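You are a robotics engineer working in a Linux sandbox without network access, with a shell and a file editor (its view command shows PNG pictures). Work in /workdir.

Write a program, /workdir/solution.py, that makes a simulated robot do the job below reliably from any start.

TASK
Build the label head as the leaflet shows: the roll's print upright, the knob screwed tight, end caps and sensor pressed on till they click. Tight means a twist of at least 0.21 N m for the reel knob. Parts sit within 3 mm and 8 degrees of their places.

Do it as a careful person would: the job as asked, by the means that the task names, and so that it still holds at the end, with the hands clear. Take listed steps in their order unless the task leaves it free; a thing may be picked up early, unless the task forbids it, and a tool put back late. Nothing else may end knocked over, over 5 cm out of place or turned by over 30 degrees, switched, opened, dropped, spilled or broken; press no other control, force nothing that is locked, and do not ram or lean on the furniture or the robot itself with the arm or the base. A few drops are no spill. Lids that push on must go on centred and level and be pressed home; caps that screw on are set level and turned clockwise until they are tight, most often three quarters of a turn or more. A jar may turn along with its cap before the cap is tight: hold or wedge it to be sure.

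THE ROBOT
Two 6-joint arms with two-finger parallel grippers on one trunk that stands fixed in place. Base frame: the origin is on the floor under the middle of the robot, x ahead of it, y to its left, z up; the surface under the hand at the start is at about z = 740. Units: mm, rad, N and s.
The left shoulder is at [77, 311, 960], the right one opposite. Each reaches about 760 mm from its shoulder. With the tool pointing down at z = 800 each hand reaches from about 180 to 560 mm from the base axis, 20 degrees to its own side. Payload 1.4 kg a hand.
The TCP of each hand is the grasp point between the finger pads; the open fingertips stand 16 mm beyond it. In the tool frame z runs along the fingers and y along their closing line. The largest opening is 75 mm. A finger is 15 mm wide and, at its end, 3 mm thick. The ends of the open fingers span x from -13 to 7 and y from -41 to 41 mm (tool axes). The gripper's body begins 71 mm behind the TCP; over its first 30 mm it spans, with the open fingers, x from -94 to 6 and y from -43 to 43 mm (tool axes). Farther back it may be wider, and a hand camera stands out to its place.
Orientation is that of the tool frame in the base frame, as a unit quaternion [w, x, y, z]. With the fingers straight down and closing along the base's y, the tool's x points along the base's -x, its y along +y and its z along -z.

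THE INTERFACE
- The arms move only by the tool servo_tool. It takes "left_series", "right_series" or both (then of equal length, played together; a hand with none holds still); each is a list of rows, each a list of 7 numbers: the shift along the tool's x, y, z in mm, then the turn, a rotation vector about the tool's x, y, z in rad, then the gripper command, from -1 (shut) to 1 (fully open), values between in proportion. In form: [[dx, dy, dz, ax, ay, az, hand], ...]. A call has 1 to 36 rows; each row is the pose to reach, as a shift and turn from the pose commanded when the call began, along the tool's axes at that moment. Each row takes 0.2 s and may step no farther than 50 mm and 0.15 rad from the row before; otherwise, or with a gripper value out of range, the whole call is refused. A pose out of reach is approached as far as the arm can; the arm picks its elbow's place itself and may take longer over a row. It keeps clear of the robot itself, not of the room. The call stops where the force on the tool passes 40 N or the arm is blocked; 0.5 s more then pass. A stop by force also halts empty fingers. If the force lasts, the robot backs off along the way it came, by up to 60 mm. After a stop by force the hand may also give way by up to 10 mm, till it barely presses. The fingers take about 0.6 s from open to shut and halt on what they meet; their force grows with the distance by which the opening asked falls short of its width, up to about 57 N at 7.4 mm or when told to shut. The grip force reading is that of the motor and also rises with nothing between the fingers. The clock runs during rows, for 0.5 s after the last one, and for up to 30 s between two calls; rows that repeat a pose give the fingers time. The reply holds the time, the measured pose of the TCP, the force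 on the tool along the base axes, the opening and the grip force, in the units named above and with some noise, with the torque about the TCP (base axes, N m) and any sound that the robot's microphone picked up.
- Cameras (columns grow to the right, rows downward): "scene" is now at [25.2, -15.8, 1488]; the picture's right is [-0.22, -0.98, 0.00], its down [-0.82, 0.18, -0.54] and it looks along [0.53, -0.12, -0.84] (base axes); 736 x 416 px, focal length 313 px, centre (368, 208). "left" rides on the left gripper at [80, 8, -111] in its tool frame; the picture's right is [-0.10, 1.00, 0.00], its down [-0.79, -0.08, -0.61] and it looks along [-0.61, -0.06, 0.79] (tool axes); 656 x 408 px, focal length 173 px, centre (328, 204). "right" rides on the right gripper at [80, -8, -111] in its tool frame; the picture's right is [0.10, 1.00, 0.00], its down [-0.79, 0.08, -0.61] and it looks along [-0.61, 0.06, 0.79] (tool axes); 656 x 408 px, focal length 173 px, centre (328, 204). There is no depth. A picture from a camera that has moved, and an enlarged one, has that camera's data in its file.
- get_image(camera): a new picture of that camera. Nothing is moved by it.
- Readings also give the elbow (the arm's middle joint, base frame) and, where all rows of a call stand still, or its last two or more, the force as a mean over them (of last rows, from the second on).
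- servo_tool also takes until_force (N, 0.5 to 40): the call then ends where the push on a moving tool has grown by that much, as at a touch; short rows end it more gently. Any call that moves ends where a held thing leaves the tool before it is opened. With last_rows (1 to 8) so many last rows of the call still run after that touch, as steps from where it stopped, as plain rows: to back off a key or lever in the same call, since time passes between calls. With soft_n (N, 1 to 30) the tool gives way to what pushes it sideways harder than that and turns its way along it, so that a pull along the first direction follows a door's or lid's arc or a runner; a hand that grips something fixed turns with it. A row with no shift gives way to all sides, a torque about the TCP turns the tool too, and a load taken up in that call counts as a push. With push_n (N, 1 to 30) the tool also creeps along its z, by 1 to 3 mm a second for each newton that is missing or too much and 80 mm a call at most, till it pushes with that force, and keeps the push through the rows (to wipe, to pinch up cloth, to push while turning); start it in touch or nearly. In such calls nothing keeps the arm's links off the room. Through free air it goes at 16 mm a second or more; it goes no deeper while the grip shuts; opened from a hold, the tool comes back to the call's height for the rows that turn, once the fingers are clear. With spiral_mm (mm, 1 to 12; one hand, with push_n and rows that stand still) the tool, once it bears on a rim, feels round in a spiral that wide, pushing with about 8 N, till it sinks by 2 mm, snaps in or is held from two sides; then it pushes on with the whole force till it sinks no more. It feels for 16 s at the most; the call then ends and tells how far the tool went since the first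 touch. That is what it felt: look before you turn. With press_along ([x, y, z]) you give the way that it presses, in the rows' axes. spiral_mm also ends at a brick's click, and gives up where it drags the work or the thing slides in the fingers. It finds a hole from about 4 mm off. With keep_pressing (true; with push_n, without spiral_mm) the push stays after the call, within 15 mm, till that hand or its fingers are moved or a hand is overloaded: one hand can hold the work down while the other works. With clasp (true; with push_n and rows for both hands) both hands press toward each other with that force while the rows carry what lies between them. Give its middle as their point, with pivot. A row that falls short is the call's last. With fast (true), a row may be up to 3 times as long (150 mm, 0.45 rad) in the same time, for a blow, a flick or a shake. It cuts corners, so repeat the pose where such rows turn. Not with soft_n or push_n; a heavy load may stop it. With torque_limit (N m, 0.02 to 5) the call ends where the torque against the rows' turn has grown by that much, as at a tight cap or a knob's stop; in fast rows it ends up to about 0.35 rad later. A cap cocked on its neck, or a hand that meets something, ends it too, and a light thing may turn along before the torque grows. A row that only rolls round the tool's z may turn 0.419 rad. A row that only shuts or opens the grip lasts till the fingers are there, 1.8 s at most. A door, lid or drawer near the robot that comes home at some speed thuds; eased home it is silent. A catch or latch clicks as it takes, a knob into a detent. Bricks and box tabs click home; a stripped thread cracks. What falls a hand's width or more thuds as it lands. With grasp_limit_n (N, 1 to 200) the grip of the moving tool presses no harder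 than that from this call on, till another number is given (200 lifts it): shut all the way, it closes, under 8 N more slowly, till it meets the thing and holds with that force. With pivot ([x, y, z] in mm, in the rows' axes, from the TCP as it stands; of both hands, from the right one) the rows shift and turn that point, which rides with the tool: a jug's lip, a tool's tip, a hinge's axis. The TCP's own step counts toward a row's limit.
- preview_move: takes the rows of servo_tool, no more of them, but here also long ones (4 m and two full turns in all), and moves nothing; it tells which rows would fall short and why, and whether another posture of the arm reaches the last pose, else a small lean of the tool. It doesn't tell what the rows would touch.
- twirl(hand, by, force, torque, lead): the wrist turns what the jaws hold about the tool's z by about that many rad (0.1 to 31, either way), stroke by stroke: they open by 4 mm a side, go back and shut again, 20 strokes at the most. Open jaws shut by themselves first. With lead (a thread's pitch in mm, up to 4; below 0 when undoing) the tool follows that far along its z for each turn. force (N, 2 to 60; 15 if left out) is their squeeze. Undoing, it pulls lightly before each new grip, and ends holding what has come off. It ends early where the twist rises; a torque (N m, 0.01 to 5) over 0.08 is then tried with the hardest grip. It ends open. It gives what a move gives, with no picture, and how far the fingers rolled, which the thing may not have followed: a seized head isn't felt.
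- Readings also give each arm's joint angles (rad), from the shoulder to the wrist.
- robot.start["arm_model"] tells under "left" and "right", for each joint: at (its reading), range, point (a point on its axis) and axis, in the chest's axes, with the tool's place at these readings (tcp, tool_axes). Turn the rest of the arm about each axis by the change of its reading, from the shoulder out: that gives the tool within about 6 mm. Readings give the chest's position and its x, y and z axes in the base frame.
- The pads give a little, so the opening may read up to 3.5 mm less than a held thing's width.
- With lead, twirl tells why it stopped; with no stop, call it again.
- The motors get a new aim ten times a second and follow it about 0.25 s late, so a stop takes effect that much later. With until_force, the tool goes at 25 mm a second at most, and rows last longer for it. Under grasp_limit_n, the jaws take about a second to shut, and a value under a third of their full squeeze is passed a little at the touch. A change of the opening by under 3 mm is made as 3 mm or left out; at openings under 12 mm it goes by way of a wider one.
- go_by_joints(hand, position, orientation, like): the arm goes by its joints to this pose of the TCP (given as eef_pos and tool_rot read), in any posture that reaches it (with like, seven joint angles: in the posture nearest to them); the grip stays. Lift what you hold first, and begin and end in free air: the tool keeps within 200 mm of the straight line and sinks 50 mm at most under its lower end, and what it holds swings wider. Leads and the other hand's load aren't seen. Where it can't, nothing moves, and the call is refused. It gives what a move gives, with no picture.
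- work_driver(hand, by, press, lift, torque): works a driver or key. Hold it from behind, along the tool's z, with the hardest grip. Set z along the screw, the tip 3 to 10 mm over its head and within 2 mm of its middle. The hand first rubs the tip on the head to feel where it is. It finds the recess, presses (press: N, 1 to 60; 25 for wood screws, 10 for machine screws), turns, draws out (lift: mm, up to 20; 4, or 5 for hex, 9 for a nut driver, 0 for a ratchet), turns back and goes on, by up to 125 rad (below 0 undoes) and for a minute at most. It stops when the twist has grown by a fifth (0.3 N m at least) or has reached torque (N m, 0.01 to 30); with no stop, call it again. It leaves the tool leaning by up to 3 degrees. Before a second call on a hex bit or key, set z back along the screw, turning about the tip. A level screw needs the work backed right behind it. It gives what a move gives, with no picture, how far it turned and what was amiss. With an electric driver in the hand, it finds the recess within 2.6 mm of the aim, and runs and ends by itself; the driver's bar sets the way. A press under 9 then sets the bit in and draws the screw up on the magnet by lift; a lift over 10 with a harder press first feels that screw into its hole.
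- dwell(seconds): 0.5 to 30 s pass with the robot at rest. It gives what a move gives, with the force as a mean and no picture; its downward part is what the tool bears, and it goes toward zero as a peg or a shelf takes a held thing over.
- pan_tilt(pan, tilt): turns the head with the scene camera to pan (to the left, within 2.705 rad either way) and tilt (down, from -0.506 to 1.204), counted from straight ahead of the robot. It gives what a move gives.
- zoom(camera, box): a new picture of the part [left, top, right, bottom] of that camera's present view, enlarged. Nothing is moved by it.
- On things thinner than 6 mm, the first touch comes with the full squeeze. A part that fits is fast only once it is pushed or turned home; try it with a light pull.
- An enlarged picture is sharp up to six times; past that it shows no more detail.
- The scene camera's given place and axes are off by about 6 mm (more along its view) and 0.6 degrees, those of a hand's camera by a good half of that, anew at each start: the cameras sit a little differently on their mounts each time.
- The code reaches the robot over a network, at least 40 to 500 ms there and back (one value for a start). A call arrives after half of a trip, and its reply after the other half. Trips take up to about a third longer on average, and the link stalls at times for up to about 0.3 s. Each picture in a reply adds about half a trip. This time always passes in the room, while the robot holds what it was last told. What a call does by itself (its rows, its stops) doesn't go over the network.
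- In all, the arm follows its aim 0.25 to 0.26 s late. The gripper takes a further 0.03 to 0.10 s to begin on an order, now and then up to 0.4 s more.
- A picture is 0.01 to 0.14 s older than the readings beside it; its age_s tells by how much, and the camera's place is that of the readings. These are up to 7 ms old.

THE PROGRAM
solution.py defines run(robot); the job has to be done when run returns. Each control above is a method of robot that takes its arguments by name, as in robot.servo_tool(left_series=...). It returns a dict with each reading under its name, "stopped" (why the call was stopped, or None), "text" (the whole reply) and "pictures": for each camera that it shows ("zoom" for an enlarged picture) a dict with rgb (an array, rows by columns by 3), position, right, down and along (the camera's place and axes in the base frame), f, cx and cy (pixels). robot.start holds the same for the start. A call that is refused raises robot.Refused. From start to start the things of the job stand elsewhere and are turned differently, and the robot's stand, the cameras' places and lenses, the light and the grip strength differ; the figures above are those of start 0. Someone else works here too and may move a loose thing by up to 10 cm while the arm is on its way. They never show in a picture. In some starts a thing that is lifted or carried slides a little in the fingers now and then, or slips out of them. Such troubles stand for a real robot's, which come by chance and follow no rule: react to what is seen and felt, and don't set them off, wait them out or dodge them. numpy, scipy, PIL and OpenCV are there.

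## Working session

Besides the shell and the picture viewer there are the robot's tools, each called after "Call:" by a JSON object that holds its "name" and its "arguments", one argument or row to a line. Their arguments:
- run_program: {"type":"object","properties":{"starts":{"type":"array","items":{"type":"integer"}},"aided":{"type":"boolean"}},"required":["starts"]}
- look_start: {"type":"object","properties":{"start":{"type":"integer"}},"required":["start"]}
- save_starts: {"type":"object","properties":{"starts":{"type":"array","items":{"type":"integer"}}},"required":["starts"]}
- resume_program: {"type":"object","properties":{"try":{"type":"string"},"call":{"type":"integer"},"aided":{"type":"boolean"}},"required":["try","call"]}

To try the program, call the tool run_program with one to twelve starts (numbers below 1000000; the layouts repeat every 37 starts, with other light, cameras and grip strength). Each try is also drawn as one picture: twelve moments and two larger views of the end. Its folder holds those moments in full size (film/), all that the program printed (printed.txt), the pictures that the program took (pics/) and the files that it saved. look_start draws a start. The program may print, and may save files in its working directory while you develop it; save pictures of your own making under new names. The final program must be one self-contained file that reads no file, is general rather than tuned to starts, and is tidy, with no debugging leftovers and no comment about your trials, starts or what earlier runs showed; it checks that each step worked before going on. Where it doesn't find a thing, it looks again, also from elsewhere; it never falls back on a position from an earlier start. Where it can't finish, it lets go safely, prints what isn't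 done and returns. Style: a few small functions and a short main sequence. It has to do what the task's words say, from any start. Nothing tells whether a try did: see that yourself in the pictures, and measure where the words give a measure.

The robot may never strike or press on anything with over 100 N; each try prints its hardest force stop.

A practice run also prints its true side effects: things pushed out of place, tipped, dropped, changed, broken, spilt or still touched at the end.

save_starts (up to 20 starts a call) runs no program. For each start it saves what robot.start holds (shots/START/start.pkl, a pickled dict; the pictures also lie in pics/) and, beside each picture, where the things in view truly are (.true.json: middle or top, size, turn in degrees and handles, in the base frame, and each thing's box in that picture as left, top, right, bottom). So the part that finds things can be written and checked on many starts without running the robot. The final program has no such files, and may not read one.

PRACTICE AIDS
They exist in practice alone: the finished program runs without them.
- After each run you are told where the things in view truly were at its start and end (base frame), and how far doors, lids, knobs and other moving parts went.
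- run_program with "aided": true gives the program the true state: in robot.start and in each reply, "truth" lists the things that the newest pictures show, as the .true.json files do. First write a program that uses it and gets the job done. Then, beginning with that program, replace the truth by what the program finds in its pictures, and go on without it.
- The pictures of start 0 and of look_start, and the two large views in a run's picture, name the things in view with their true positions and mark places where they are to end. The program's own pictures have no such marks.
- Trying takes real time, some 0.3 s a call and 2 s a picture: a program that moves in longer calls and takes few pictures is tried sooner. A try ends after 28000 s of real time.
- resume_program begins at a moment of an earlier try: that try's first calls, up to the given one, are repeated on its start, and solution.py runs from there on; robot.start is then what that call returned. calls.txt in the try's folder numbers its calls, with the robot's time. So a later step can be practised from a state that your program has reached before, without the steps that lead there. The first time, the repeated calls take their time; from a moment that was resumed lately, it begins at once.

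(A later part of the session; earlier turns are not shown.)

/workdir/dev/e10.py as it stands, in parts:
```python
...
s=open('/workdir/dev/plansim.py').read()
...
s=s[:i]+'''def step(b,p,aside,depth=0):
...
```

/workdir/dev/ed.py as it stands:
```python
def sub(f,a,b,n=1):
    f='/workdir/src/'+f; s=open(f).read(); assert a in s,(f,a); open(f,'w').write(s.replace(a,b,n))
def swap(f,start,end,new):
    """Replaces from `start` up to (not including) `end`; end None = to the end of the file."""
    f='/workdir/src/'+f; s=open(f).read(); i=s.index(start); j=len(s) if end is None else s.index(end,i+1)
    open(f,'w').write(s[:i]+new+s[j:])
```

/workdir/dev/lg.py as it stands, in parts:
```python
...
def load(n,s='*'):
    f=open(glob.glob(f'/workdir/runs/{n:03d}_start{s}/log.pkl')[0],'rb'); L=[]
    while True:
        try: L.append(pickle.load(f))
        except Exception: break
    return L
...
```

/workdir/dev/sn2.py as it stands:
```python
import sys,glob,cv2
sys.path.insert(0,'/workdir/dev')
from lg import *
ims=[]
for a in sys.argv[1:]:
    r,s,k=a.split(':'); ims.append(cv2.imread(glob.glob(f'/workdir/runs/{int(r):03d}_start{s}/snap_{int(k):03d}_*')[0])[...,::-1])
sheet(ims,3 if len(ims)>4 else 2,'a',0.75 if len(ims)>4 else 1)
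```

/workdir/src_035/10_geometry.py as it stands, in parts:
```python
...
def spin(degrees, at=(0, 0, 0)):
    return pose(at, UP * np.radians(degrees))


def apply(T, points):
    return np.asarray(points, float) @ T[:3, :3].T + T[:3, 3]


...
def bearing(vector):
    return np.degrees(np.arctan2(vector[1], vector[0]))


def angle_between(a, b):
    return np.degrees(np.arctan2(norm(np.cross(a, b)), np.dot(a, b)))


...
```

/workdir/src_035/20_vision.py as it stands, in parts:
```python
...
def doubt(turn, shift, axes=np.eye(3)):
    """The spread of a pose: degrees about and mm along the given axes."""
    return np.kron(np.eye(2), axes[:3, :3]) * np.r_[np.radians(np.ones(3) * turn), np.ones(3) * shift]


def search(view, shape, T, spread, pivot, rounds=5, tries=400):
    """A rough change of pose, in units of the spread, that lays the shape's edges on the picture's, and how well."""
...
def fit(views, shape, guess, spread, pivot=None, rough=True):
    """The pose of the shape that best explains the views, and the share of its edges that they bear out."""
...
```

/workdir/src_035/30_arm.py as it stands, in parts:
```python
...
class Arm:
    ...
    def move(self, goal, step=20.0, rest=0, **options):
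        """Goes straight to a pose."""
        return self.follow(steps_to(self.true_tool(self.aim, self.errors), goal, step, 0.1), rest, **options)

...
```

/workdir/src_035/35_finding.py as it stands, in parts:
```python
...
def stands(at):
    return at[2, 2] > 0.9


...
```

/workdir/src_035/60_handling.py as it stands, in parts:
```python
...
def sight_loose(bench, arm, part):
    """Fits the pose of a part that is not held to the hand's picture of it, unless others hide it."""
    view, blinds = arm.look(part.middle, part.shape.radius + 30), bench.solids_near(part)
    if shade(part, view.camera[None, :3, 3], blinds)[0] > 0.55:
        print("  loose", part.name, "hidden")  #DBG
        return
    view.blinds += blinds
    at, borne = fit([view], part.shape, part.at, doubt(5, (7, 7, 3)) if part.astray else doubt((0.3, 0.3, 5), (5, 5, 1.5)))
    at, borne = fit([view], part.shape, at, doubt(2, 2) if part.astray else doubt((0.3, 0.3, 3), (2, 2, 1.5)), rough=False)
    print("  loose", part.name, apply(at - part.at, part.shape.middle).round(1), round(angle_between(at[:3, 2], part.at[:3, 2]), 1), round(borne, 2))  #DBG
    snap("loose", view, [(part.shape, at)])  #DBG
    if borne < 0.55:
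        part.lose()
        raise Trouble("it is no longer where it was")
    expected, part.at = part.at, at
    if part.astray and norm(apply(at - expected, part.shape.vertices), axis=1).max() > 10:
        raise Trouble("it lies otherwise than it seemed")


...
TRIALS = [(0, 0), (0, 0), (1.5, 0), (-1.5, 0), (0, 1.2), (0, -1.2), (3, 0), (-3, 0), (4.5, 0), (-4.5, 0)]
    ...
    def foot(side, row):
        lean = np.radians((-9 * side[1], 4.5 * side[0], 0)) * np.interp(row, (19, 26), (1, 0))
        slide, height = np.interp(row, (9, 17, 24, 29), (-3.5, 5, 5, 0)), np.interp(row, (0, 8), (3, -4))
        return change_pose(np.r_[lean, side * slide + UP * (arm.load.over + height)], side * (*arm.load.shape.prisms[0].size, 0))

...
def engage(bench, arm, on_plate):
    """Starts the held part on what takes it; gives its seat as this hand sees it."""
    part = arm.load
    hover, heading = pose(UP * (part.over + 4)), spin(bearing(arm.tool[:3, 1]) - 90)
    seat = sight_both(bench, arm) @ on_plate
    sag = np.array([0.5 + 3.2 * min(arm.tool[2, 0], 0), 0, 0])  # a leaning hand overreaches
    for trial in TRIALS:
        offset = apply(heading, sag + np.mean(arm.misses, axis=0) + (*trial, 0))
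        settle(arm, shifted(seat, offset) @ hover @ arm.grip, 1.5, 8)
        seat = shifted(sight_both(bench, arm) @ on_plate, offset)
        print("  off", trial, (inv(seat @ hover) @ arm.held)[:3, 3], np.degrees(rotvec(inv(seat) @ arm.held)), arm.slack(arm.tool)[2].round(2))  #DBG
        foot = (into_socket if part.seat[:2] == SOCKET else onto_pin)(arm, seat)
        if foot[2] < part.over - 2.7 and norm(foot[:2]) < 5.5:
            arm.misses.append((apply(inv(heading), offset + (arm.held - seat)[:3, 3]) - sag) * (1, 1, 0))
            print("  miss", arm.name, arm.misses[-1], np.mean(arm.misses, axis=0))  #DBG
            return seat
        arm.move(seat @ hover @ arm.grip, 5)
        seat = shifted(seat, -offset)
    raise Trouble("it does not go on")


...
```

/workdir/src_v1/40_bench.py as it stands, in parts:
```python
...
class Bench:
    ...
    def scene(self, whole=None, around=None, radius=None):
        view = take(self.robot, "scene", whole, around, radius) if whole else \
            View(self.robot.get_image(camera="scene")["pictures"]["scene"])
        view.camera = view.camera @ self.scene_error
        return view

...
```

View /workdir/pics/a.png

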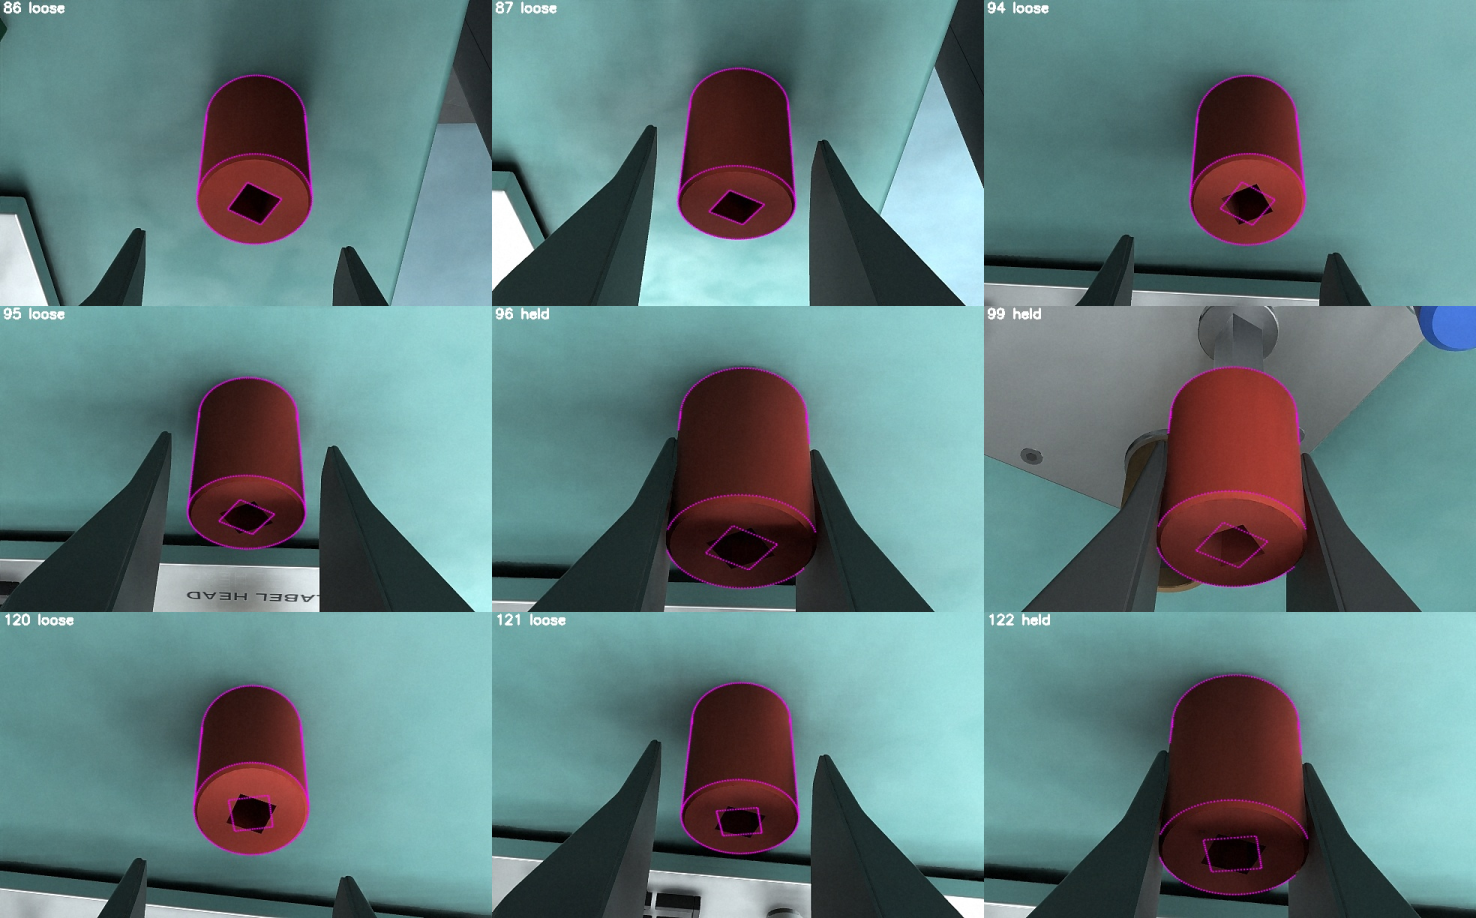

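```bash
cd /workdir && for s in 20 25; do echo == $s; awk '/plan gap sensor/{f=1} f' runs/036_start$s/printed.txt | grep -vE "settle|travel|find plate|^  plate|wide|^       " | sed -z 's/\n *snap \([0-9]*\)[^\n]*/ #\1/g' | cut -c1-150 | head -58; done
```

```text
== 20
  plan gap sensor right tilt -36 54 h 22 cost 17.4 16.2 from [ 312. -392.  748.] to [ 416. -360.  740.]
  loose gap sensor [-1.7 -0.5  2.3] 0.3 0.94 #112
  loose gap sensor [1.5 1.  1.1] 0.3 0.88 #113
  grip 33.6 33.2
  held gap sensor [ 0.08 -0.13  0.73] [ 0.02  2.91 -0.04] 0.5 0.95 0.91 #114
  held gap sensor [ 1.13  0.25 -1.6 ] [ 0.   -3.25  0.01] 0.4 0.97 0.96 #115
  down [2.25 1.09 0.65] [-0.9  0.3  4.1]
  plan gap sensor right tilt 12 12 h 22 cost 2.2 0.0 from [ 419. -357.  740.] to [ 286. -174.  756.]
  loose gap sensor [-1.  -0.8  3.9] 0.6 0.87 #116
  loose gap sensor [ 0.7 -0.7 -1.5] 0.2 0.85 #117
  grip 17.6 17.0
  held gap sensor [ 0.77  0.05 -1.24] [-0.44  0.26 -0.7 ] 0.1 0.79 0.81 #118
  held gap sensor [ 0.37 -0.04  0.57] [0.08 0.66 0.32] 0.6 0.8 0.79 #119
  held gap sensor [-0.08  0.03  0.99] [-0.01 -1.38 -0.03] 0.5 0.79 0.81 #121
  off (0, 0) [ 1.07 -1.   -1.02] [-0.14  0.77 -0.29] 0.77
  bear 3.0 3.0 [ 3.01 -1.88 10.15] [-0.62 -1.18 -0.27] [-0.5 -0.7 11.5] False
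  held gap sensor [ 0.17 -0.03 -0.04] [ 0.2  -0.74 -0.05] 0.1 0.82 0.81 #123
  off (0, 0) [-1.36 -0.51 -0.67] [-0.07  0.75  0.46] 0.78
  bear 3.0 3.0 [ 2.35 -2.35 10.45] [-0.78 -1.15 -0.25] [ 0.5 -1.2 10.9] False
  held gap sensor [-0.18  0.05  0.3 ] [-0.14 -0.    0.04] 0.0 0.79 0.79 #125
  off (1.5, 0) [ 0.03  0.03 -0.92] [-0.42 -0.26 -0.18] 0.78
  bear 3.0 3.0 [ 3.74 -1.76 10.38] [-0.58 -1.23 -0.22] [-0.9 -1.3 11.6] False
  held gap sensor [-0.11 -0.02  0.02] [ 0.   -0.19 -0.03] 0.1 0.8 0.78 #127
  off (-1.5, 0) [-2.55 -0.92 -0.58] [0.03 0.16 0.42] 0.77
  bear 3.0 3.0 [ 3.52 -1.2   9.67] [-0.48 -1.75 -0.69] [-0.7  0.9  9.8] False
  held gap sensor [-0.02  0.01  0.08] [0.04 0.1  0.01] 0.0 0.78 0.78 #129
  off (0, 1.2) [ 1.51 -0.16 -1.56] [-0.34 -0.55 -0.11] 0.78
  bear 3.0 3.0 [ 1.74 -1.23 10.13] [-0.32 -0.57 -0.3 ] [-0.6 -0.5 10.3] False
  held gap sensor [ 0.17  0.   -0.25] [ 0.01 -0.05  0.04] 0.0 0.8 0.77 #131
  off (0, -1.2) [-0.29 -0.12  0.92] [ 0.13 -0.31 -0.  ] 0.78
  bear 3.0 3.0 [ 2.06 -1.31  4.56] [-0.63 -1.02  0.13] [1.1 0.  6.4] False
  held gap sensor [-0.04  0.01  0.2 ] [-0.04  0.19 -0.03] 0.1 0.81 0.77 #133
  off (3, 0) [0.49 0.46 0.17] [-0.06 -0.42 -0.29] 0.79
  bear 3.0 3.0 [ 3.14 -2.17 10.19] [-0.53 -1.41 -0.19] [ 0.3 -0.1 11.8] False
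  held gap sensor [-0.68  0.09  1.93] [-0.08  1.09 -0.12] 0.4 0.82 0.74 #135
  off (-3, 0) [-1.9  -2.07 -1.39] [-0.33 -0.91  0.67] 0.77
  bear 3.0 3.0 [ 1.52 -3.19  9.65] [-0.8  -0.77 -0.36] [-1.6  1.7 11.8] False
  held gap sensor [-0.61  0.08  1.07] [ 0.08  0.14 -0.07] 0.0 0.8 0.82 #137
  off (4.5, 0) [ 2.64  0.21 -0.76] [ 0.02 -0.38 -0.27] 0.78
  bear 3.0 3.0 [ 1.76 -1.02  9.12] [-0.75 -1.07 -0.1 ] [-0.3 -0.8  8.2] False
  held gap sensor [ 0.34 -0.12 -0.14] [ 0.41  0.19 -0.09] 0.2 0.78 0.81 #139
  off (-4.5, 0) [-1.12 -0.57 -0.42] [ 0.45 -0.48  0.44] 0.77
  bear 3.0 3.0 [ 2.9  -2.14  9.19] [-0.53 -1.09 -0.38] [-0.2  0.  10.4] False
Another try (gap sensor): it does not go on.
    STOPPED stopped in row 34 (right hand): the held thing left the tool; the commanded pose is now the measured one 0] | right joints allow a turn ab
Another try (gap sensor): it slipped out of the fingers.
  seek gap sensor [ 321. -407.  760.] 0.95 [ 348. -410.  749.] 0.0 #141
  plan gap sensor right tilt 0 0 h 24 cost 0.1 48.0 from [ 348. -410.  749.] to [ 440. -360.  749.]
  loose gap sensor [1.7 0.5 1.5] 0.5 0.94 #142
  loose gap sensor [ 0.  -0.2 -0.2] 0.2 0.95 #143
  grip 47.2 47.0
  held gap sensor [ 0.36  0.22 -0.2 ] [0.33 0.25 0.05] 0.3 0.9 0.91 #144
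  held gap sensor [-0.15  0.19  0.28] [-0.3   0.68 -0.02] 0.2 0.95 0.96 #145
  down [ 0.52 -0.59  2.32] [-0.3  0.4  3.4]
  plan gap sensor right tilt -39 51 h 22 cost 16.0 17.9 from [ 440. -361.  749.] to [464.  28. 740.]
  loose gap sensor [-0.6  0.2  2. ] 0.2 0.96 #146
  loose gap sensor [ 0.5 -1.   0.9] 0.2 0.92 #147
  grip 33.6 33.2
== 25
  plan gap sensor right tilt -39 51 h 22 cost 16.0 16.3 from [ 402. -249.  749.] to [332.   8. 740.]
  loose gap sensor [-3.2  0.6 -1.8] 0.2 0.97 #190
  loose gap sensor [ 0.7 -0.6  0.9] 0.2 0.99 #191
  grip 33.6 33.4
  held gap sensor [ 0.24  0.06 -0.44] [-0.09  1.42  0.23] 0.1 0.86 0.9 #192
  held gap sensor [ 0.85  0.39 -1.84] [ 0.13 -2.1  -0.03] 0.6 0.92 0.94 #193
  down [2.84 4.23 0.67] [-0.8 -0.6  0.9]
  plan gap sensor right tilt 12 12 h 22 cost 2.3 0.0 from [337.  14. 740.] to [430. -89. 756.]
  loose gap sensor [ 0.  -1.9  2.5] 0.4 0.86 #194
  loose gap sensor [ 0.2 -0.9  0.6] 0.3 0.92 #195
  grip 17.6 17.2
  held gap sensor [ 0.06  0.34 -0.89] [-0.23 -0.39 -0.94] 0.6 0.87 0.86 #196
  held gap sensor [ 0.65 -0.18  0.67] [-0.16 -0.05 -0.2 ] 0.9 0.76 0.82 #197
  held gap sensor [0.15 0.02 0.64] [ 0.11 -1.79 -0.15] 0.5 0.84 0.81 #199
  off (0, 0) [-1.55  0.27  0.69] [0.65 1.84 0.19] 1.26
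  bear 3.0 3.0 [ 1.5  -3.01 10.84] [-1.39  0.3  -0.14] [0.2 0.2 8. ] False
  held gap sensor [-0.41  0.14  0.75] [-0.26 -0.68  0.4 ] 0.1 0.83 0.84 #201
  off (0, 0) [ 1.9   0.27 -0.81] [-0.68  1.09 -0.68] 1.22
  bear 3.0 3.0 [3.33 0.05 4.85] [-0.53 -0.49 -0.18] [2.1 1.3 4.4] False
  held gap sensor [-0.11 -0.08  0.1 ] [ 0.41 -0.19 -0.61] 0.1 0.85 0.82 #203
  off (1.5, 0) [ 3.3  -0.02 -1.51] [ 0.52 -0.46  0.56] 1.22
  bear 3.0 3.0 [ 0.37 -2.62 10.34] [-0.94  0.16 -0.36] [-0.1  0.4  7.9] False
  held gap sensor [-0.28  0.08  0.46] [-0.2  0.1  0.2] 0.0 0.87 0.78 #205
  off (-1.5, 0) [-3.78 -2.33 -0.28] [-0.57  0.54 -0.05] 1.21
  bear 3.0 3.0 [-0.61 -1.45  4.59] [-0.63  0.11 -0.11] [0.7 0.6 4.6] False
  held gap sensor [-0.12 -0.03  0.14] [ 0.24 -0.11 -0.15] 0.0 0.86 0.82 #207
  off (0, 1.2) [ 2.01  1.35 -1.08] [ 0.16  0.14 -0.03] 1.22
  bear 3.0 3.0 [ 1.46 -3.5  10.11] [-1.08 -0.03 -0.16] [-0.7 -1.3  7.3] False
  held gap sensor [-0.37  0.19  0.75] [-0.44  0.29  0.34] 0.1 0.83 0.87 #209
  off (0, -1.2) [-0.4  -0.3   0.22] [-0.27  0.04 -0.35] 1.2
  bear 3.0 3.0 [ 1.89 -1.92  4.37] [-0.76 -0.3  -0.22] [2.6 1.2 5.4] False
  held gap sensor [-0.06 -0.12  0.15] [ 0.34  0.02 -0.27] 0.1 0.86 0.86 #211
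  off (3, 0) [ 4.82  0.1  -2.33] [ 0.28 -0.98  0.31] 1.21
  bear 3.0 3.0 [ 0.77 -3.32  9.72] [-1.01  0.12 -0.39] [-1.1 -0.6  7.3] False
  held gap sensor [-0.2   0.04  0.12] [-0.13 -0.18  0.17] 0.1 0.84 0.78 #213
  off (-3, 0) [-3.97 -0.89 -0.65] [-0.27  0.8   0.27] 1.22
  bear 3.0 3.0 [ 3.19 -1.31  9.77] [-0.72 -0.6  -0.58] [0.9 1.1 7. ] False
  held gap sensor [-0.21 -0.    0.4 ] [0.06 0.08 0.09] 0.0 0.87 0.86 #215
  off (4.5, 0) [2.41 3.31 1.05] [ 0.44 -0.04 -0.28] 1.2
  bear 3.0 3.0 [-0.22 -0.84 10.34] [-0.74  0.26 -0.38] [ 1.2 -0.1  7.3] False
  held gap sensor [-0.06  0.03  0.02] [-0.06 -0.06 -0.03] 0.0 0.85 0.87 #217
  off (-4.5, 0) [-4.2  -0.96 -0.71] [0.11 0.73 0.32] 1.23
  bear 3.0 3.0 [ 2.84 -1.13  9.97] [-0.41 -0.25 -0.56] [ 0.2 -0.5  7.2] False
Another try (gap sensor): it does not go on.
  held gap sensor [-0.25  0.07  0.57] [ 0.09 -0.02 -0.01] 0.1 0.85 0.85 #219
  down [-0.02  0.13  3.19] [ 0.1 -0.7  7.3]
  plan gap sensor right tilt 6 6 h 22 cost 4.7 0.0 from [332. -72. 740.] to [430. -89. 756.]
  loose gap sensor [ 1.2 -0.8  1.7] 0.8 0.85 #220
  loose gap sensor [-0.3  0.4 -0.2] 0.1 0.87 #221
  grip 33.6 33.2
  held gap sensor [-0.59  0.41 -0.09] [-0.25 -1.45 -0.09] 0.6 0.82 0.9 #222
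  held gap sensor [-0.02 -0.02  0.08] [ 0.04 -0.03 -0.17] 0.0 0.87 0.86 #223
  held gap sensor [-0.12  0.11  0.2 ] [-0.21  0.06 -0.1 ] 0.1 0.86 0.86 #225
  off (0, 0) [-0.74  1.2  -0.47] [ 0.07 -0.14  0.13] 1.08
  bear 3.0 3.0 [1.3  0.75 2.06] [ 0.73 -0.77  0.07] [0.2 0.  3.9] False
  miss right [-0.36  1.12  0.  ] [ 0.3  -0.06  0.  ]
  bear -0.9 3.0 [1.14 0.33 2.01] [ 0.48 -0.22  0.03] [1.3 0.7 4.4] False
  bear 2.0 6 [1.44 0.69 1.93] [ 0.37 -0.22  0.15] [1.9 1.1 7.1] False
```

```bash
cd /workdir && cat > dev/sens.py <<'E'
import re,sys,glob
name=sys.argv[1]
for run in sys.argv[2:]:
  for d in sorted(glob.glob(f'runs/{int(run):03d}_start*')):
    cur=None
    out=[]
    for l in open(d+'/printed.txt'):
        if l.startswith('  plan'):
            cur=None
            if name in l and ' 0.0 from' in l:
                cur=dict(t=re.search(r'(left|right) tilt (\S+) (\S+)',l).groups(),g=None,z=[],loose=[],nxt=False); out.append(cur)
        elif cur is not None:
            v=lambda s:[float(x) for x in s.split()]
            if l.startswith('  grip'): cur['g']=l.split()[1]
            if l.startswith('  loose') and '[' in l: cur['loose'].append(v(re.findall(r'\[(.*?)\]',l)[0])[2])
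            if l.startswith('  off'): cur['nxt']=True
            if l.startswith('  bear'):
                f=v(re.findall(r'\[(.*?)\]',l)[0])
                if cur['nxt']: cur['z'].append(f[2]); cur['nxt']=False
                cur['end']=f
    for c in out: print(d[5:], c['t'][0][0], c['t'][2], 'w',c['g'],'loose',round(sum(c['loose']),1),'z',[round(z,1) for z in c['z']],'end',c.get('end'))
E
python dev/sens.py "gap sensor" 30 31 32 34 35 36; python - <<'E'
import json,glob
for f in sorted(glob.glob('/workdir/shots/*/pics/*scene.true.json'))[:3]:
    j=json.load(open(f))
    for t in (j if isinstance(j,list) else j.get('things',j)):
        if 'sensor' in str(t) or 'peel' in str(t): print(t)
E
```

```text
{'name': 'peel block', 'centre': [378.0, -218.0, 761.0], 'size': [52.0, 18.0, 42.0], 'yaw': 116.0, 'tilt': 0, 'foot_top_z': [740.0, 782.0], 'box': [402, 220, 422, 243]}
{'name': 'gap sensor', 'centre': [299.0, -360.0, 749.0], 'size': [34.0, 18.0, 48.0], 'yaw': -36.0, 'tilt': 90, 'foot_top_z': [740.0, 758.0], 'box': [462, 240, 485, 260]}
{'name': 'peel block', 'centre': [588.0, -264.0, 761.0], 'size': [52.0, 18.0, 42.0], 'yaw': 86.0, 'tilt': 0, 'foot_top_z': [740.0, 782.0], 'box': [483, 167, 508, 184]}
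{'name': 'gap sensor', 'centre': [480.0, -374.0, 749.0], 'size': [34.0, 18.0, 48.0], 'yaw': 155.0, 'tilt': 90, 'foot_top_z': [740.0, 758.0], 'box': [529, 207, 555, 228]}
{'name': 'peel block', 'centre': [470.0, -387.0, 761.0], 'size': [52.0, 18.0, 42.0], 'yaw': -156.0, 'tilt': 0, 'foot_top_z': [740.0, 782.0], 'box': [472, 169, 491, 191]}
{'name': 'gap sensor', 'centre': [526.0, -262.0, 749.0], 'size': [34.0, 18.0, 48.0], 'yaw': -34.0, 'tilt': 90, 'foot_top_z': [740.0, 758.0], 'box': [428, 162, 446, 178]}Traceback (most recent call last):
  File "/workdir/dev/sens.py", line 7, in <module>
    for l in open(d+'/printed.txt'):
             ~~~~^^^^^^^^^^^^^^^^^^
FileNotFoundError: [Errno 2] No such file or directory: 'runs/031_start13/printed.txt'
```

```bash
cd /workdir && python dev/sn2.py 36:20:116 36:20:117 36:20:118 36:20:121 36:25:195 36:25:199 36:25:221 36:25:222 36:25:225
```

```text
(no output)
```

View /workdir/pics/a.png

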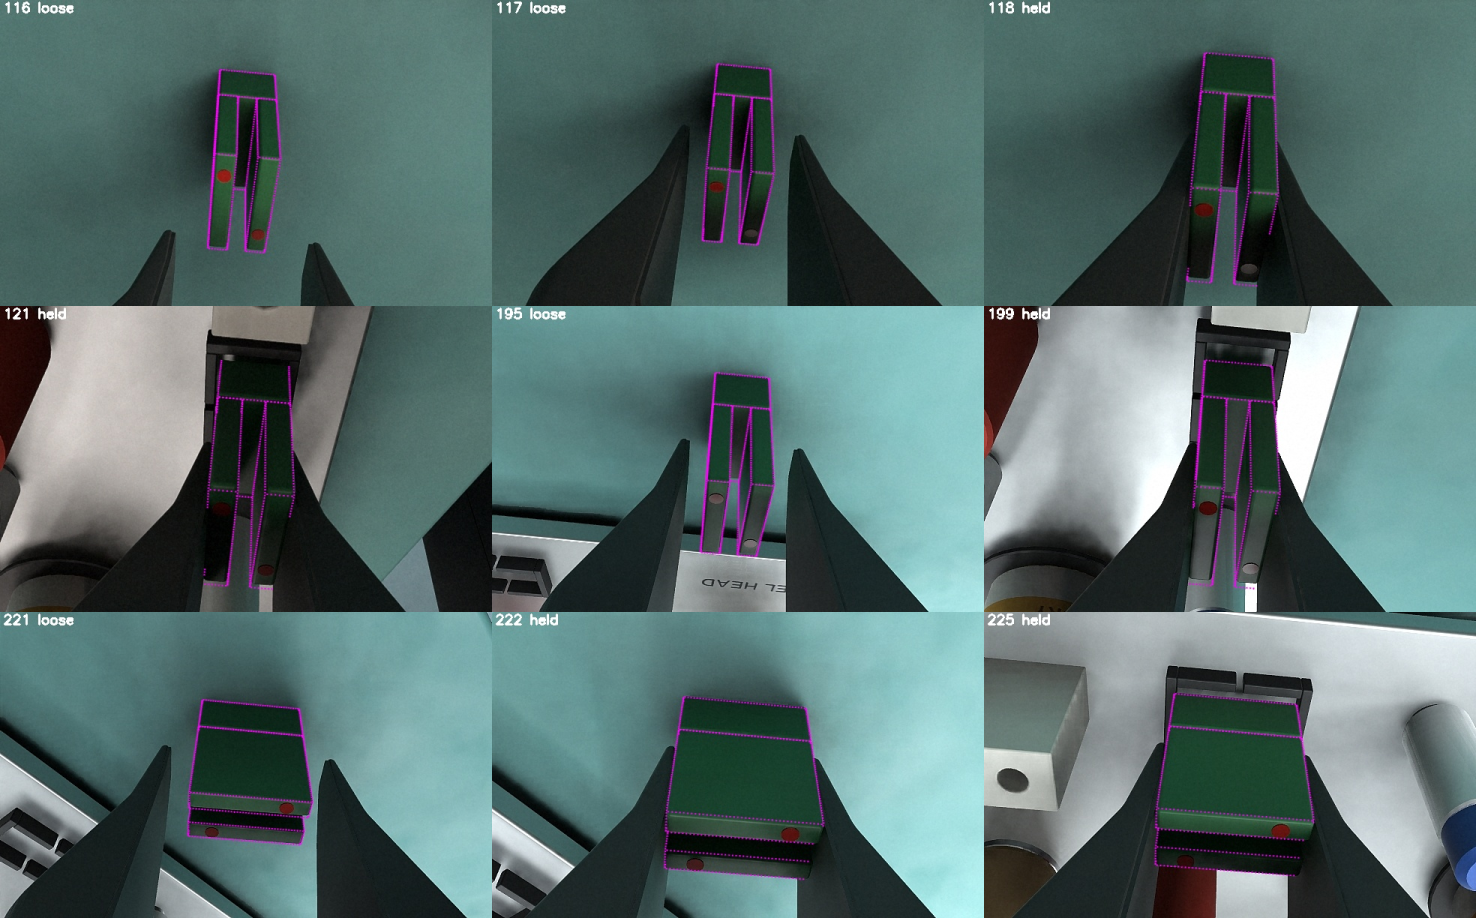

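```bash
cd /workdir && sed -i "s#^    cur=None\$#    cur=None\n    if not glob.glob(d+'/printed.txt'): continue#" dev/sens.py && python dev/sens.py "gap sensor" 26 27 28 29 30 31 32 34 35 36; python dev/sens.py "peel block" 30 31 32 34 35 36
```

```text
026_start10 r 12 w 17.6 loose -1.6 z [7.6, 6.9, 6.7, 6.5, 9.1, 8.2, 9.5, 3.1] end [-1.36, -0.12, 2.77]
026_start14 r 6 w 17.6 loose 0.8 z [1.6] end [-0.53, 0.55, 0.63]
026_start15 r 12 w 17.6 loose 2.5 z [8.9, 8.4, 8.1, 7.7, 8.0, 8.3, 7.7, 8.0, 7.8, 8.1] end [0.83, -2.27, 8.14]
026_start15 r 12 w 17.6 loose -0.5 z [8.0, 2.7] end [0.07, 0.55, 0.93]
026_start3 r 12 w 17.6 loose 0.5 z [1.4] end [-0.22, 0.45, 0.5]
026_start6 l 6 w 17.6 loose 3.9 z [8.2, 8.8, 9.0, 9.4, 9.7, 9.7, 9.4, 4.1] end [-0.31, 0.62, 3.9]
026_start8 r 6 w 17.6 loose 2.4 z [4.2] end [0.49, -0.13, 3.6]
028_start10 r 12 w 17.6 loose -1.6 z [] end None
029_start1 l 12 w 17.6 loose 1.0 z [5.5, 5.5, 6.3, 0.8] end [-0.31, -1.5, -1.08]
029_start4 r 18 w 17.6 loose -0.8 z [7.4, 1.7] end [0.95, 0.46, 0.78]
032_start47 r 24 w 17.6 loose 0.0 z [1.4] end [-0.59, 0.17, 1.08]
032_start50 r 12 w 17.6 loose 1.2 z [1.9] end [0.99, 0.21, 0.83]
034_start37 r 12 w 17.6 loose 1.9 z [2.4] end [1.69, -0.01, 1.31]
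034_start38 l 30 w 17.6 loose 1.6 z [6.4, 6.7, 7.2, 6.5, 7.2, 7.6, 7.2, 2.1] end [-0.15, 1.71, 1.64]
034_start39 r 12 w 17.6 loose 0.5 z [1.1] end [-0.43, -0.91, 0.02]
034_start41 r 18 w 17.6 loose -0.8 z [1.8] end [-0.59, 0.24, 1.18]
034_start44 r 6 w 17.6 loose -0.9 z [2.9] end [-0.08, 0.63, 1.62]
034_start52 r 12 w 17.6 loose -1.1 z [2.1] end [-0.25, 0.53, 0.86]
035_start48 r 12 w 17.6 loose 0.0 z [0.9] end [-1.49, 0.83, -0.13]
035_start49 r 12 w 17.6 loose 0.3 z [2.0] end [-0.14, -0.35, 0.73]
035_start54 l 6 w 17.6 loose 2.6 z [3.3] end [-0.11, -0.17, 2.12]
035_start55 r 12 w 17.6 loose 1.3 z [8.5, 2.5] end [1.72, 0.61, 1.53]
035_start56 r 12 w 17.6 loose 1.7 z [2.2] end [-1.59, 0.43, 0.89]
035_start75 l 30 w 17.6 loose 1.7 z [8.8, 8.0, 9.1, 7.7, 8.8, 2.6] end [2.13, 1.21, 1.84]
036_start20 r 12 w 17.6 loose 2.4 z [10.2, 10.4, 10.4, 9.7, 10.1, 4.6, 10.2, 9.7, 9.1, 9.2] end [2.9, -2.14, 9.19]
036_start20 l 18 w 17.6 loose -0.6 z [2.5] end [0.65, 0.67, 2.18]
036_start21 r 18 w 33.6 loose -0.4 z [6.8, 1.1] end [-0.69, -0.11, 0.96]
036_start22 r 12 w 17.6 loose 1.2 z [2.2] end [-0.53, 0.28, 1.39]
036_start23 r 12 w 17.6 loose -0.1 z [7.3, 1.7] end [-0.37, 0.05, 0.93]
036_start24 l 18 w 17.6 loose -0.3 z [0.4] end [-1.28, -1.44, -0.27]
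036_start25 r 12 w 17.6 loose 3.1 z [10.8, 4.8, 10.3, 4.6, 10.1, 4.4, 9.7, 9.8, 10.3, 10.0] end [2.84, -1.13, 9.97]
036_start25 r 6 w 33.6 loose 1.5 z [2.1] end [0.6, 0.36, 1.07]
036_start26 l 6 w 17.6 loose 0.2 z [3.0] end [-0.48, -0.62, 2.07]
030_start41 l 42 w 51.8 loose 4.8 z [] end None
032_start47 r 42 w 17.8 loose -3.0 z [10.0] end [0.09, -0.23, -1.23]
032_start50 r 42 w 51.8 loose 2.3 z [15.0] end [0.02, 0.75, 0.04]
034_start37 r 0 w 17.8 loose 1.2 z [12.2] end [-0.24, 0.87, -0.52]
034_start38 r 24 w 51.8 loose -0.1 z [10.4] end [-0.31, 0.02, -0.81]
034_start39 r -6 w 17.8 loose 1.4 z [17.8] end [1.35, 0.24, -0.24]
034_start41 l 42 w 51.8 loose 5.6 z [5.6] end [2.06, 0.19, -0.39]
034_start44 r 12 w 17.8 loose -0.6 z [13.4] end [1.75, -0.2, 0.53]
034_start52 r 0 w 17.8 loose -1.0 z [22.1, 16.2] end [-0.43, 0.71, 2.82]
035_start48 r 0 w 17.8 loose 0.0 z [12.5] end [0.17, -0.69, 2.97]
035_start49 r 0 w 17.8 loose 2.4 z [12.8] end [0.2, 0.26, 0.66]
035_start54 l 18 w 17.8 loose 4.4 z [22.7, 23.1, 22.8, 17.4] end [1.26, -0.56, 1.19]
035_start55 r 0 w 17.8 loose -0.1 z [11.6] end [-0.16, 0.04, -0.03]
035_start56 r 0 w 17.8 loose 1.1 z [22.1, 21.6, 21.9, 22.3, 16.1] end [0.41, 0.11, -0.39]
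035_start75 r 24 w 51.8 loose -0.8 z [14.6] end [0.05, -0.62, -0.31]
036_start20 r 0 w 17.8 loose 1.3 z [23.5, 22.9, 23.4, 23.1, 19.9, 15.8] end [-0.02, -1.09, 1.5]
036_start21 r -6 w 17.8 loose 4.0 z [6.9] end [-0.4, -0.33, 0.92]
036_start22 r 24 w 17.8 loose 2.9 z [10.3] end [0.61, -0.72, -0.63]
036_start23 r 18 w 17.8 loose -0.4 z [9.1] end [-0.21, -0.35, 0.4]
036_start24 r 18 w 17.8 loose -0.4 z [20.3, 20.8, 10.2] end [1.56, -0.25, -0.52]
036_start25 r 0 w 17.8 loose -1.3 z [17.4] end [0.03, 1.08, 0.42]
036_start26 r 0 w 17.8 loose -0.2 z [15.3] end [-0.34, 0.48, 0.9]
```

```bash
cd /workdir && cat dev/snap.py dev/sn2.py dev/logwrap.py dev/ed.py; sed -n 1,20p dev/e14.py; ls runs/036_start25 | head; ls runs/036_start25/pics | head -5
```

```text
# ---- development pictures ----
np.set_printoptions(precision=2, suppress=True, linewidth=200)
_snaps = [0]
def snap(name, view, items, free=()):
    import copy
    im = view.rgb.copy()
    bare = copy.copy(view); bare.blinds = view.blinds[:6]
    for v, its, col in ((view, items, (255, 0, 255)), (bare, free, (255, 255, 0))):
        for shape, T in its:
            pts, _ = v.visible_edges(shape, T, 400)
            for p in v.project(apply(T, pts)):
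                cv2.circle(im, tuple(np.round(p * 8).astype(int)), 4, col, -1, cv2.LINE_AA, 3)
    _snaps[0] += 1
    cv2.putText(im, f"{_snaps[0]} {name}", (4, 16), 0, 0.6, (255, 255, 255), 2)
    cv2.imwrite(f"snap_{_snaps[0]:03d}_{name}.jpg", im[..., ::-1])
    print("    snap", _snaps[0], name, "call", _calls[0])
import sys,glob,cv2
sys.path.insert(0,'/workdir/dev')
from lg import *
ims=[]
for a in sys.argv[1:]:
    r,s,k=a.split(':'); ims.append(cv2.imread(glob.glob(f'/workdir/runs/{int(r):03d}_start{s}/snap_{int(k):03d}_*')[0])[...,::-1])
sheet(ims,3 if len(ims)>4 else 2,'a',0.75 if len(ims)>4 else 1)

# ---- development logging ----
import pickle as _pickle, time as _time, os as _os
class _Log:
    def __init__(s, robot):
        s.r = robot; s.start = robot.start; s.Refused = robot.Refused; s.n = 0; s.old = []
        if "left" not in robot.start.get("pictures", {}):
            name, upto = open("/workdir/dev/resume.txt").read().split()
            f = open(f"/workdir/runs/{name}/log.pkl", "rb")
            s.old = [_pickle.load(f) for _ in range(int(upto) + 1)]
            s.start = s.old[0][2]
        s.f = open("log.pkl", "wb"); _pickle.dump(("start", {}, s.start, 0), s.f)
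    def __getattr__(s, name):
        def call(**kw):
            t0 = _time.time()
            s.n += 1
            if s.n < len(s.old):
                assert s.old[s.n][0] == name, (s.n, name, s.old[s.n][0])
                out = s.old[s.n][2]
                if s.n == len(s.old) - 1: print("=== LIVE FROM HERE")
            else:
                out = getattr(s.r, name)(**kw)
            _calls[0] = s.n
            _pickle.dump((name, kw, out, _time.time() - t0), s.f); s.f.flush()
            return out
        return call
_calls = [0]
_run = run
def run(robot):
    try:
        _run(_Log(robot))
    finally:
        print("cpu", _time.process_time()); print("." * 2600)
def sub(f,a,b,n=1):
    f='/workdir/src/'+f; s=open(f).read(); assert a in s,(f,a); open(f,'w').write(s.replace(a,b,n))
def swap(f,start,end,new):
    """Replaces from `start` up to (not including) `end`; end None = to the end of the file."""
    f='/workdir/src/'+f; s=open(f).read(); i=s.index(start); j=len(s) if end is None else s.index(end,i+1)
    open(f,'w').write(s[:i]+new+s[j:])
exec(open('/workdir/dev/ed.py').read())
sub("40_bench.py","for p in self.parts if p.at is not None and p is not part for s in","for p in self.parts if p.at is not None and p.name != part.name for s in")
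sub("60_handling.py",'''def sight_held(arm, view, carried=True):
    """Fits the pose of the held part in the hand to a picture, and gives whether that bears it out."""
    shape, pads = arm.load.shape, apply(arm.tool, PAD)
''','''def sight_held(bench, arm, view, carried=True):
    """Fits the pose of the held part in the hand to a picture, and gives whether that bears it out."""
    shape, pads, view = arm.load.shape, apply(arm.tool, PAD), copy(view)
    view.blinds = view.blinds + bench.solids_near(replace(arm.load, at=arm.held))
''')
sub("60_handling.py","sight_held(arm, close_up(arm), carried=False)","sight_held(bench, arm, close_up(arm), carried=False)")
sub("60_handling.py","sight_held(arm, close_up(arm))","sight_held(bench, arm, close_up(arm))")
sub("60_handling.py","sight_held(arm, views[1])","sight_held(bench, arm, views[1])")
sub("30_arm.py","        self.note(robot.start)\n","        self.misses = [np.zeros(3)] * 2  # how far ahead and to the left of where it saw their places parts have gone on\n        self.note(robot.start)\n")
sub("60_handling.py",'''    for trial in TRIALS:
        offset = apply(heading, (*trial, 0))
''','''    sag = np.array([0.5 + 3.2 * min(arm.tool[2, 0], 0), 0, 0])  # a leaning hand overreaches
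    for trial in TRIALS:
        offset = apply(heading, sag + np.mean(arm.misses, axis=0) + (*trial, 0))
''')
calls.txt
film
film.png
log.pkl
pics
printed.txt
snap_001_loose.jpg
snap_002_loose.jpg
snap_003_held.jpg
snap_004_held.jpg
000_left.json
000_left.png
000_right.json
000_right.png
000_scene.json
```

```bash
cd /workdir && cat > dev/e15.py <<'E'
exec(open('/workdir/dev/ed.py').read())
swap("60_handling.py","    at, borne = fit([view], part.shape, part.at, doubt(5, (7, 7, 3))","    print(\"  loose\", part.name, apply(at - part.at",
'''    rough, fine = doubt((0.3, 0.3, 5), (5, 5, 1.5)), doubt((0.3, 0.3, 3), (2, 2, 1.5))
    if part.astray:
        rough, fine = doubt(5, (7, 7, 3)), doubt(2, 2)
    at, borne = fit([view], part.shape, fit([view], part.shape, part.at, rough)[0], fine, rough=False)
    if part.period == 90 and stands(at):  # only its hole shows how it is turned
        other, better = max((fit([view], part.shape, at @ spin(turn), fine, rough=False) for turn in (-45, -30, -15, 15, 30)),
                            key=lambda result: result[1])
        print("  turn", round(borne, 2), round(better, 2), round(bearing((inv(at) @ other)[:, 0])))  #DBG
        if better > borne + 0.03:
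            at, borne = other, better
''')
sub("60_handling.py",'''    if part.astray and norm(apply(at - expected, part.shape.vertices), axis=1).max() > 10:
''','''    strayed = part.astray and norm(apply(at - expected, part.shape.vertices), axis=1).max() > 10
    if strayed or part.period and angle_between(at[:3, 0], expected[:3, 0]) > 14:
''')
sub("60_handling.py",'''    for trial in TRIALS:
        offset = apply(heading, sag + np.mean(arm.misses, axis=0) + (*trial, 0))
''','''    rested = []  # how much higher than expected it stayed in the trials that failed
    for trial in TRIALS:
        lift = np.clip(np.median(rested) - 1, 0, 3) if rested else 0.0
        offset = apply(heading, sag + np.mean(arm.misses, axis=0) + (*trial, lift))
''')
sub("60_handling.py",'''        arm.move(seat @ hover @ arm.grip, 5)
''','''        rested.append(lift + foot[2] - part.over)
        arm.move(seat @ hover @ arm.grip, 5)
''')
E
python dev/e15.py && dev/mk.sh && grep -h "seek label roll" runs/03[456]*/printed.txt | awk '{print $NF}' | sort | uniq -c; ls dev; cat dev/lg.py
```

```text
     20 1.0
base.py
bias.py
bias2.py
cal_kin.py
cal_kin2.py
cal_parts.py
cal_plate.py
cal_plate2.py
cases
cases.py
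colstat.py
core.py
diag.py
e1.py
e10.py
e11.py
e12.py
e13.py
e14.py
e15.py
e2.py
e3.py
e4.py
e5.py
e6.py
e7.py
e8.py
e9.py
ed.py
err0.py
h_22_10.pkl
h_22_11.pkl
h_22_12.pkl
h_22_14.pkl
h_22_15.pkl
h_22_17.pkl
harvest.py
hv.py
jt.py
jt2.py
jt3.py
kin.pkl
kin.py
lg.py
logwrap.py
main_a.py
main_joint.py
main_park.py
main_survey.py
main_touch.py
mk.sh
plansim.py
pr.sh
probe1.py
probe2.py
probe3.py
replay.py
res.py
resume.txt
sens.py
sn2.py
snap.py
snaps.py
state0.pkl
state1.pkl
state10.pkl
state11.pkl
state12.pkl
state13.pkl
state14.pkl
state15.pkl
state16.pkl
state17.pkl
state18.pkl
state19.pkl
state2.pkl
state3.pkl
state4.pkl
state5.pkl
state6.pkl
state7.pkl
state8.pkl
state9.pkl
sv.py
t1.py
t10.py
t11.py
t12.py
t13.py
t14.py
t15.py
t16.py
t17.py
t18.py
t19.py
t2.py
t20.py
t3.py
t4.py
t5.py
t6.py
t7.py
t8.py
t9.py
track.py
tries.sh
x_corner.py
x_drag.py
x_drag2.py
x_drop.py
x_drop2.py
x_str.py
import pickle,glob,numpy as np,cv2
np.set_printoptions(precision=2,suppress=True,linewidth=200)
def load(n,s='*'):
    f=open(glob.glob(f'/workdir/runs/{n:03d}_start{s}/log.pkl')[0],'rb'); L=[]
    while True:
        try: L.append(pickle.load(f))
        except Exception: break
    return L
def pics(L): return [(i,k,p) for i,l in enumerate(L) for k,p in l[2].get('pictures',{}).items()]
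def sheet(ims,cols,name,scale=1):
    H=max(m.shape[0] for m in ims);W=max(m.shape[1] for m in ims)
    rows=-(-len(ims)//cols);S=np.zeros((rows*H,cols*W,3),np.uint8)
    for i,m in enumerate(ims): S[i//cols*H:i//cols*H+m.shape[0],i%cols*W:i%cols*W+m.shape[1]]=m
    if scale!=1: S=cv2.resize(S,None,fx=scale,fy=scale,interpolation=cv2.INTER_AREA)
    cv2.imwrite('/workdir/pics/'+name+'.png',S[...,::-1])
def plot(rows,name='a',W=1300,H=150):
    ims=[]
    for title,series in rows:
        im=np.full((H,W,3),255,np.uint8); lo=min(np.nanmin(s) for s in series); hi=max(np.nanmax(s) for s in series)+1e-9
        for s,c in zip(series,[(0,0,0),(255,0,0),(0,0,255),(0,160,0),(200,120,0)]):
            p=np.c_[50+np.arange(len(s))*(W-60)/max(1,len(s)-1),H-8-(np.array(s)-lo)/(hi-lo)*(H-16)].astype(np.int32)
            cv2.polylines(im,[p],False,c,1,cv2.LINE_AA)
            for q in p: cv2.circle(im,tuple(q),1,c,-1)
        cv2.putText(im,f'{hi:.1f}',(0,12),0,.4,(0,0,0));cv2.putText(im,f'{lo:.1f}',(0,H-4),0,.4,(0,0,0));cv2.putText(im,title,(0,H//2),0,.4,(0,0,200)); im[-1]=128
        ims.append(im)
    sheet(ims,1,name)
```

```bash
cd /workdir && cat dev/replay.py; tail -2 runs/036_start25/printed.txt | cut -c1-100; cat dev/resume.txt; sed -n 448,456p runs/036_start25/calls.txt | cut -c1-120
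```

```text
class Fake:
    """Ideal robot for a dry run of the motion code; serves pictures from a list."""
    class Refused(Exception): pass
    def __init__(s,start,pictures): s.start=start; s.o=dict(start); s.pics=list(pictures); s.t=0
    def servo_tool(s,**kw):
        for h in ('left','right'):
            rows=kw.get(h+'_series')
            if rows:
                a=np.array([[0]*7]+rows); d=np.diff(a,axis=0); assert len(rows)<=36 and norm(d[:,:3],axis=1).max()<=50 and norm(d[:,3:6],axis=1).max()<=.15,(d.round(2))
                T=toolpose(s.o,h)@pose(rows[-1][:3],rows[-1][3:6]); q=Rotation.from_matrix(T[:3,:3]).as_quat(); s.o[h+'_eef_pos']=T[:3,3]; s.o[h+'_tool_rot']=[q[3],*q[:3]]; s.t+=.2*len(rows)+.5
        return s.o
    def pan_tilt(s,**kw): return s.o
    def get_image(s,camera): return {'pictures':{camera:s.pics.pop(0)}}
    def zoom(s,camera,box): return {'pictures':{'zoom':s.pics.pop(0)}}
cpu 141.244148718
....................................................................................................
026_start10 752
448 833.0 s pan_tilt
449 833.1 s get_image
450 833.4 s zoom
451 844.4 s servo_tool
452 844.5 s zoom
453 845.9 s servo_tool
454 847.4 s servo_tool
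455 847.5 s zoom
456 849.5 s servo_tool
```

```bash
cd /workdir && cat > dev/rp.py <<'E'
"""Replays a logged run offline through the present solution.py: rp.py RUN START [LAST]"""
import sys,os,pickle
run,start=int(sys.argv[1]),sys.argv[2]; last=int(sys.argv[3]) if len(sys.argv)>3 else 10**9
src=''.join(open(f'/workdir/src/{f}').read() for f in sorted(os.listdir('/workdir/src')) if f.endswith('.py'))
import types; m=types.ModuleType('sol'); sys.modules['sol']=m
exec(compile(src,'sol','exec'),m.__dict__); m.snap=lambda *a,**k:None
m.np.set_printoptions(precision=2,suppress=True,linewidth=200)
f=open(f'/workdir/runs/{run:03d}_start{start}/log.pkl','rb')
class R:
    class Refused(Exception): pass
    start=pickle.load(f)[2]; n=0
    def __getattr__(s,name):
        def call(**kw):
            s.n+=1
            try: l=pickle.load(f)
            except EOFError: print('END'); sys.exit()
            if l[0]!=name or s.n>last: print('DIVERGED at',s.n,name,l[0]); sys.exit()
            return l[2]
        return call
m.run(R()); print('FINISHED')
E
(for s in 25 20 22 24; do python dev/rp.py 36 $s | grep -E "^  turn|loose drive|Another|DIVERGED|FINISHED|END" | sed "s/^/$s /"; done > /tmp/a.txt &
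for s in 21 23 26; do python dev/rp.py 36 $s | grep -E "^  turn|loose drive|Another|DIVERGED|FINISHED|END" | sed "s/^/$s /"; done > /tmp/b.txt; wait); cat /tmp/a.txt /tmp/b.txt
```

```text
25   turn 0.95 0.9 -13
25   loose drive roller [-2.3  1.5  0.2] 0.6 0.95
25   turn 0.96 0.9 14
25   loose drive roller [ 0.1 -0.5  0. ] 0.1 0.96
25 Another try (drive roller): it slipped out of the fingers.
25   loose drive roller [-3.1 -3.1  1.2] 0.7 0.83
25   loose drive roller [1.3 0.6 0.2] 0.4 0.84
25   turn 0.88 0.95 -30
25   loose drive roller [0.5 4.6 1.4] 0.1 0.95
25 Another try (drive roller): it lies otherwise than it seemed.
25 DIVERGED at 455 servo_tool zoom
20   turn 0.94 0.91 29
20   loose drive roller [ 0.2 -0.3  1.9] 0.7 0.94
20   turn 0.95 0.93 -30
20   loose drive roller [0.5 0.6 0. ] 0.1 0.95
20 DIVERGED at 509 servo_tool get_image
22   turn 0.97 0.89 -13
22   loose drive roller [-1.8 -2.3 -0.8] 0.6 0.97
22   turn 0.99 0.91 -14
22   loose drive roller [-0.2  1.1  0.8] 0.2 0.99
22 FINISHED
24   turn 0.94 0.89 -14
24   loose drive roller [-2.4  0.6 -1. ] 0.6 0.94
24   turn 0.94 0.9 30
24   loose drive roller [-0.3 -0.2  0.3] 0.0 0.94
24 FINISHED
21 Another try (reel hub): it slipped out of the fingers.
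21   turn 0.91 0.88 30
21   loose drive roller [-0.1 -0.9 -1.7] 0.5 0.91
21   turn 0.8 0.75 -15
21   loose drive roller [0.1 2.6 0.5] 0.1 0.8
21 FINISHED
23   turn 0.91 0.88 -30
23   loose drive roller [-1.5 -1.4 -0.9] 0.8 0.91
23   turn 0.92 0.9 -14
23   loose drive roller [0.7 1.  0.1] 0.1 0.92
23 FINISHED
26 Another try (label roll): it slipped out of the fingers.
26 Another try (reel disc): it slipped out of the fingers.
26   turn 0.9 0.88 -45
26   loose drive roller [ 0.5  0.2 -2. ] 0.4 0.9
26   turn 0.91 0.89 30
26   loose drive roller [-0.3  2.4  0.8] 0.1 0.91
26 FINISHED
```

```bash
cd /workdir && sed -i 's/if better > borne + 0.03:/if better > borne + 0.01:/' src/60_handling.py && dev/mk.sh && grep -nE "call (50[0-9]|51[0-2])$" -B2 runs/036_start20/printed.txt | cut -c1-120 | head -20; echo "036_start25 452" > dev/resume.txt
```

```text
563-    settle [-0.06  0.42 -0.03] [-0.18  0.02 -0.1 ] [-0.2  0.7  0.1]
564-  held gap sensor [-0.18  0.05  0.3 ] [-0.14 -0.    0.04] 0.0 0.79 0.79
565:    snap 125 held call 504
566-  plate [-0.51  0.68  0.02] [ 0.22 -0.05  0.23] 0.94
567:    snap 126 wide call 504
--
571-    settle [-0.14  1.3  -0.43] [-0.04  0.02  0.  ] [ 0.5  0.8 -0.3]
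572-  held gap sensor [-0.11 -0.02  0.02] [ 0.   -0.19 -0.03] 0.1 0.8 0.78
573:    snap 127 held call 510
574-  plate [ 0.74 -1.22 -0.46] [ 0.01  0.11 -0.35] 0.9
575:    snap 128 wide call 510
```

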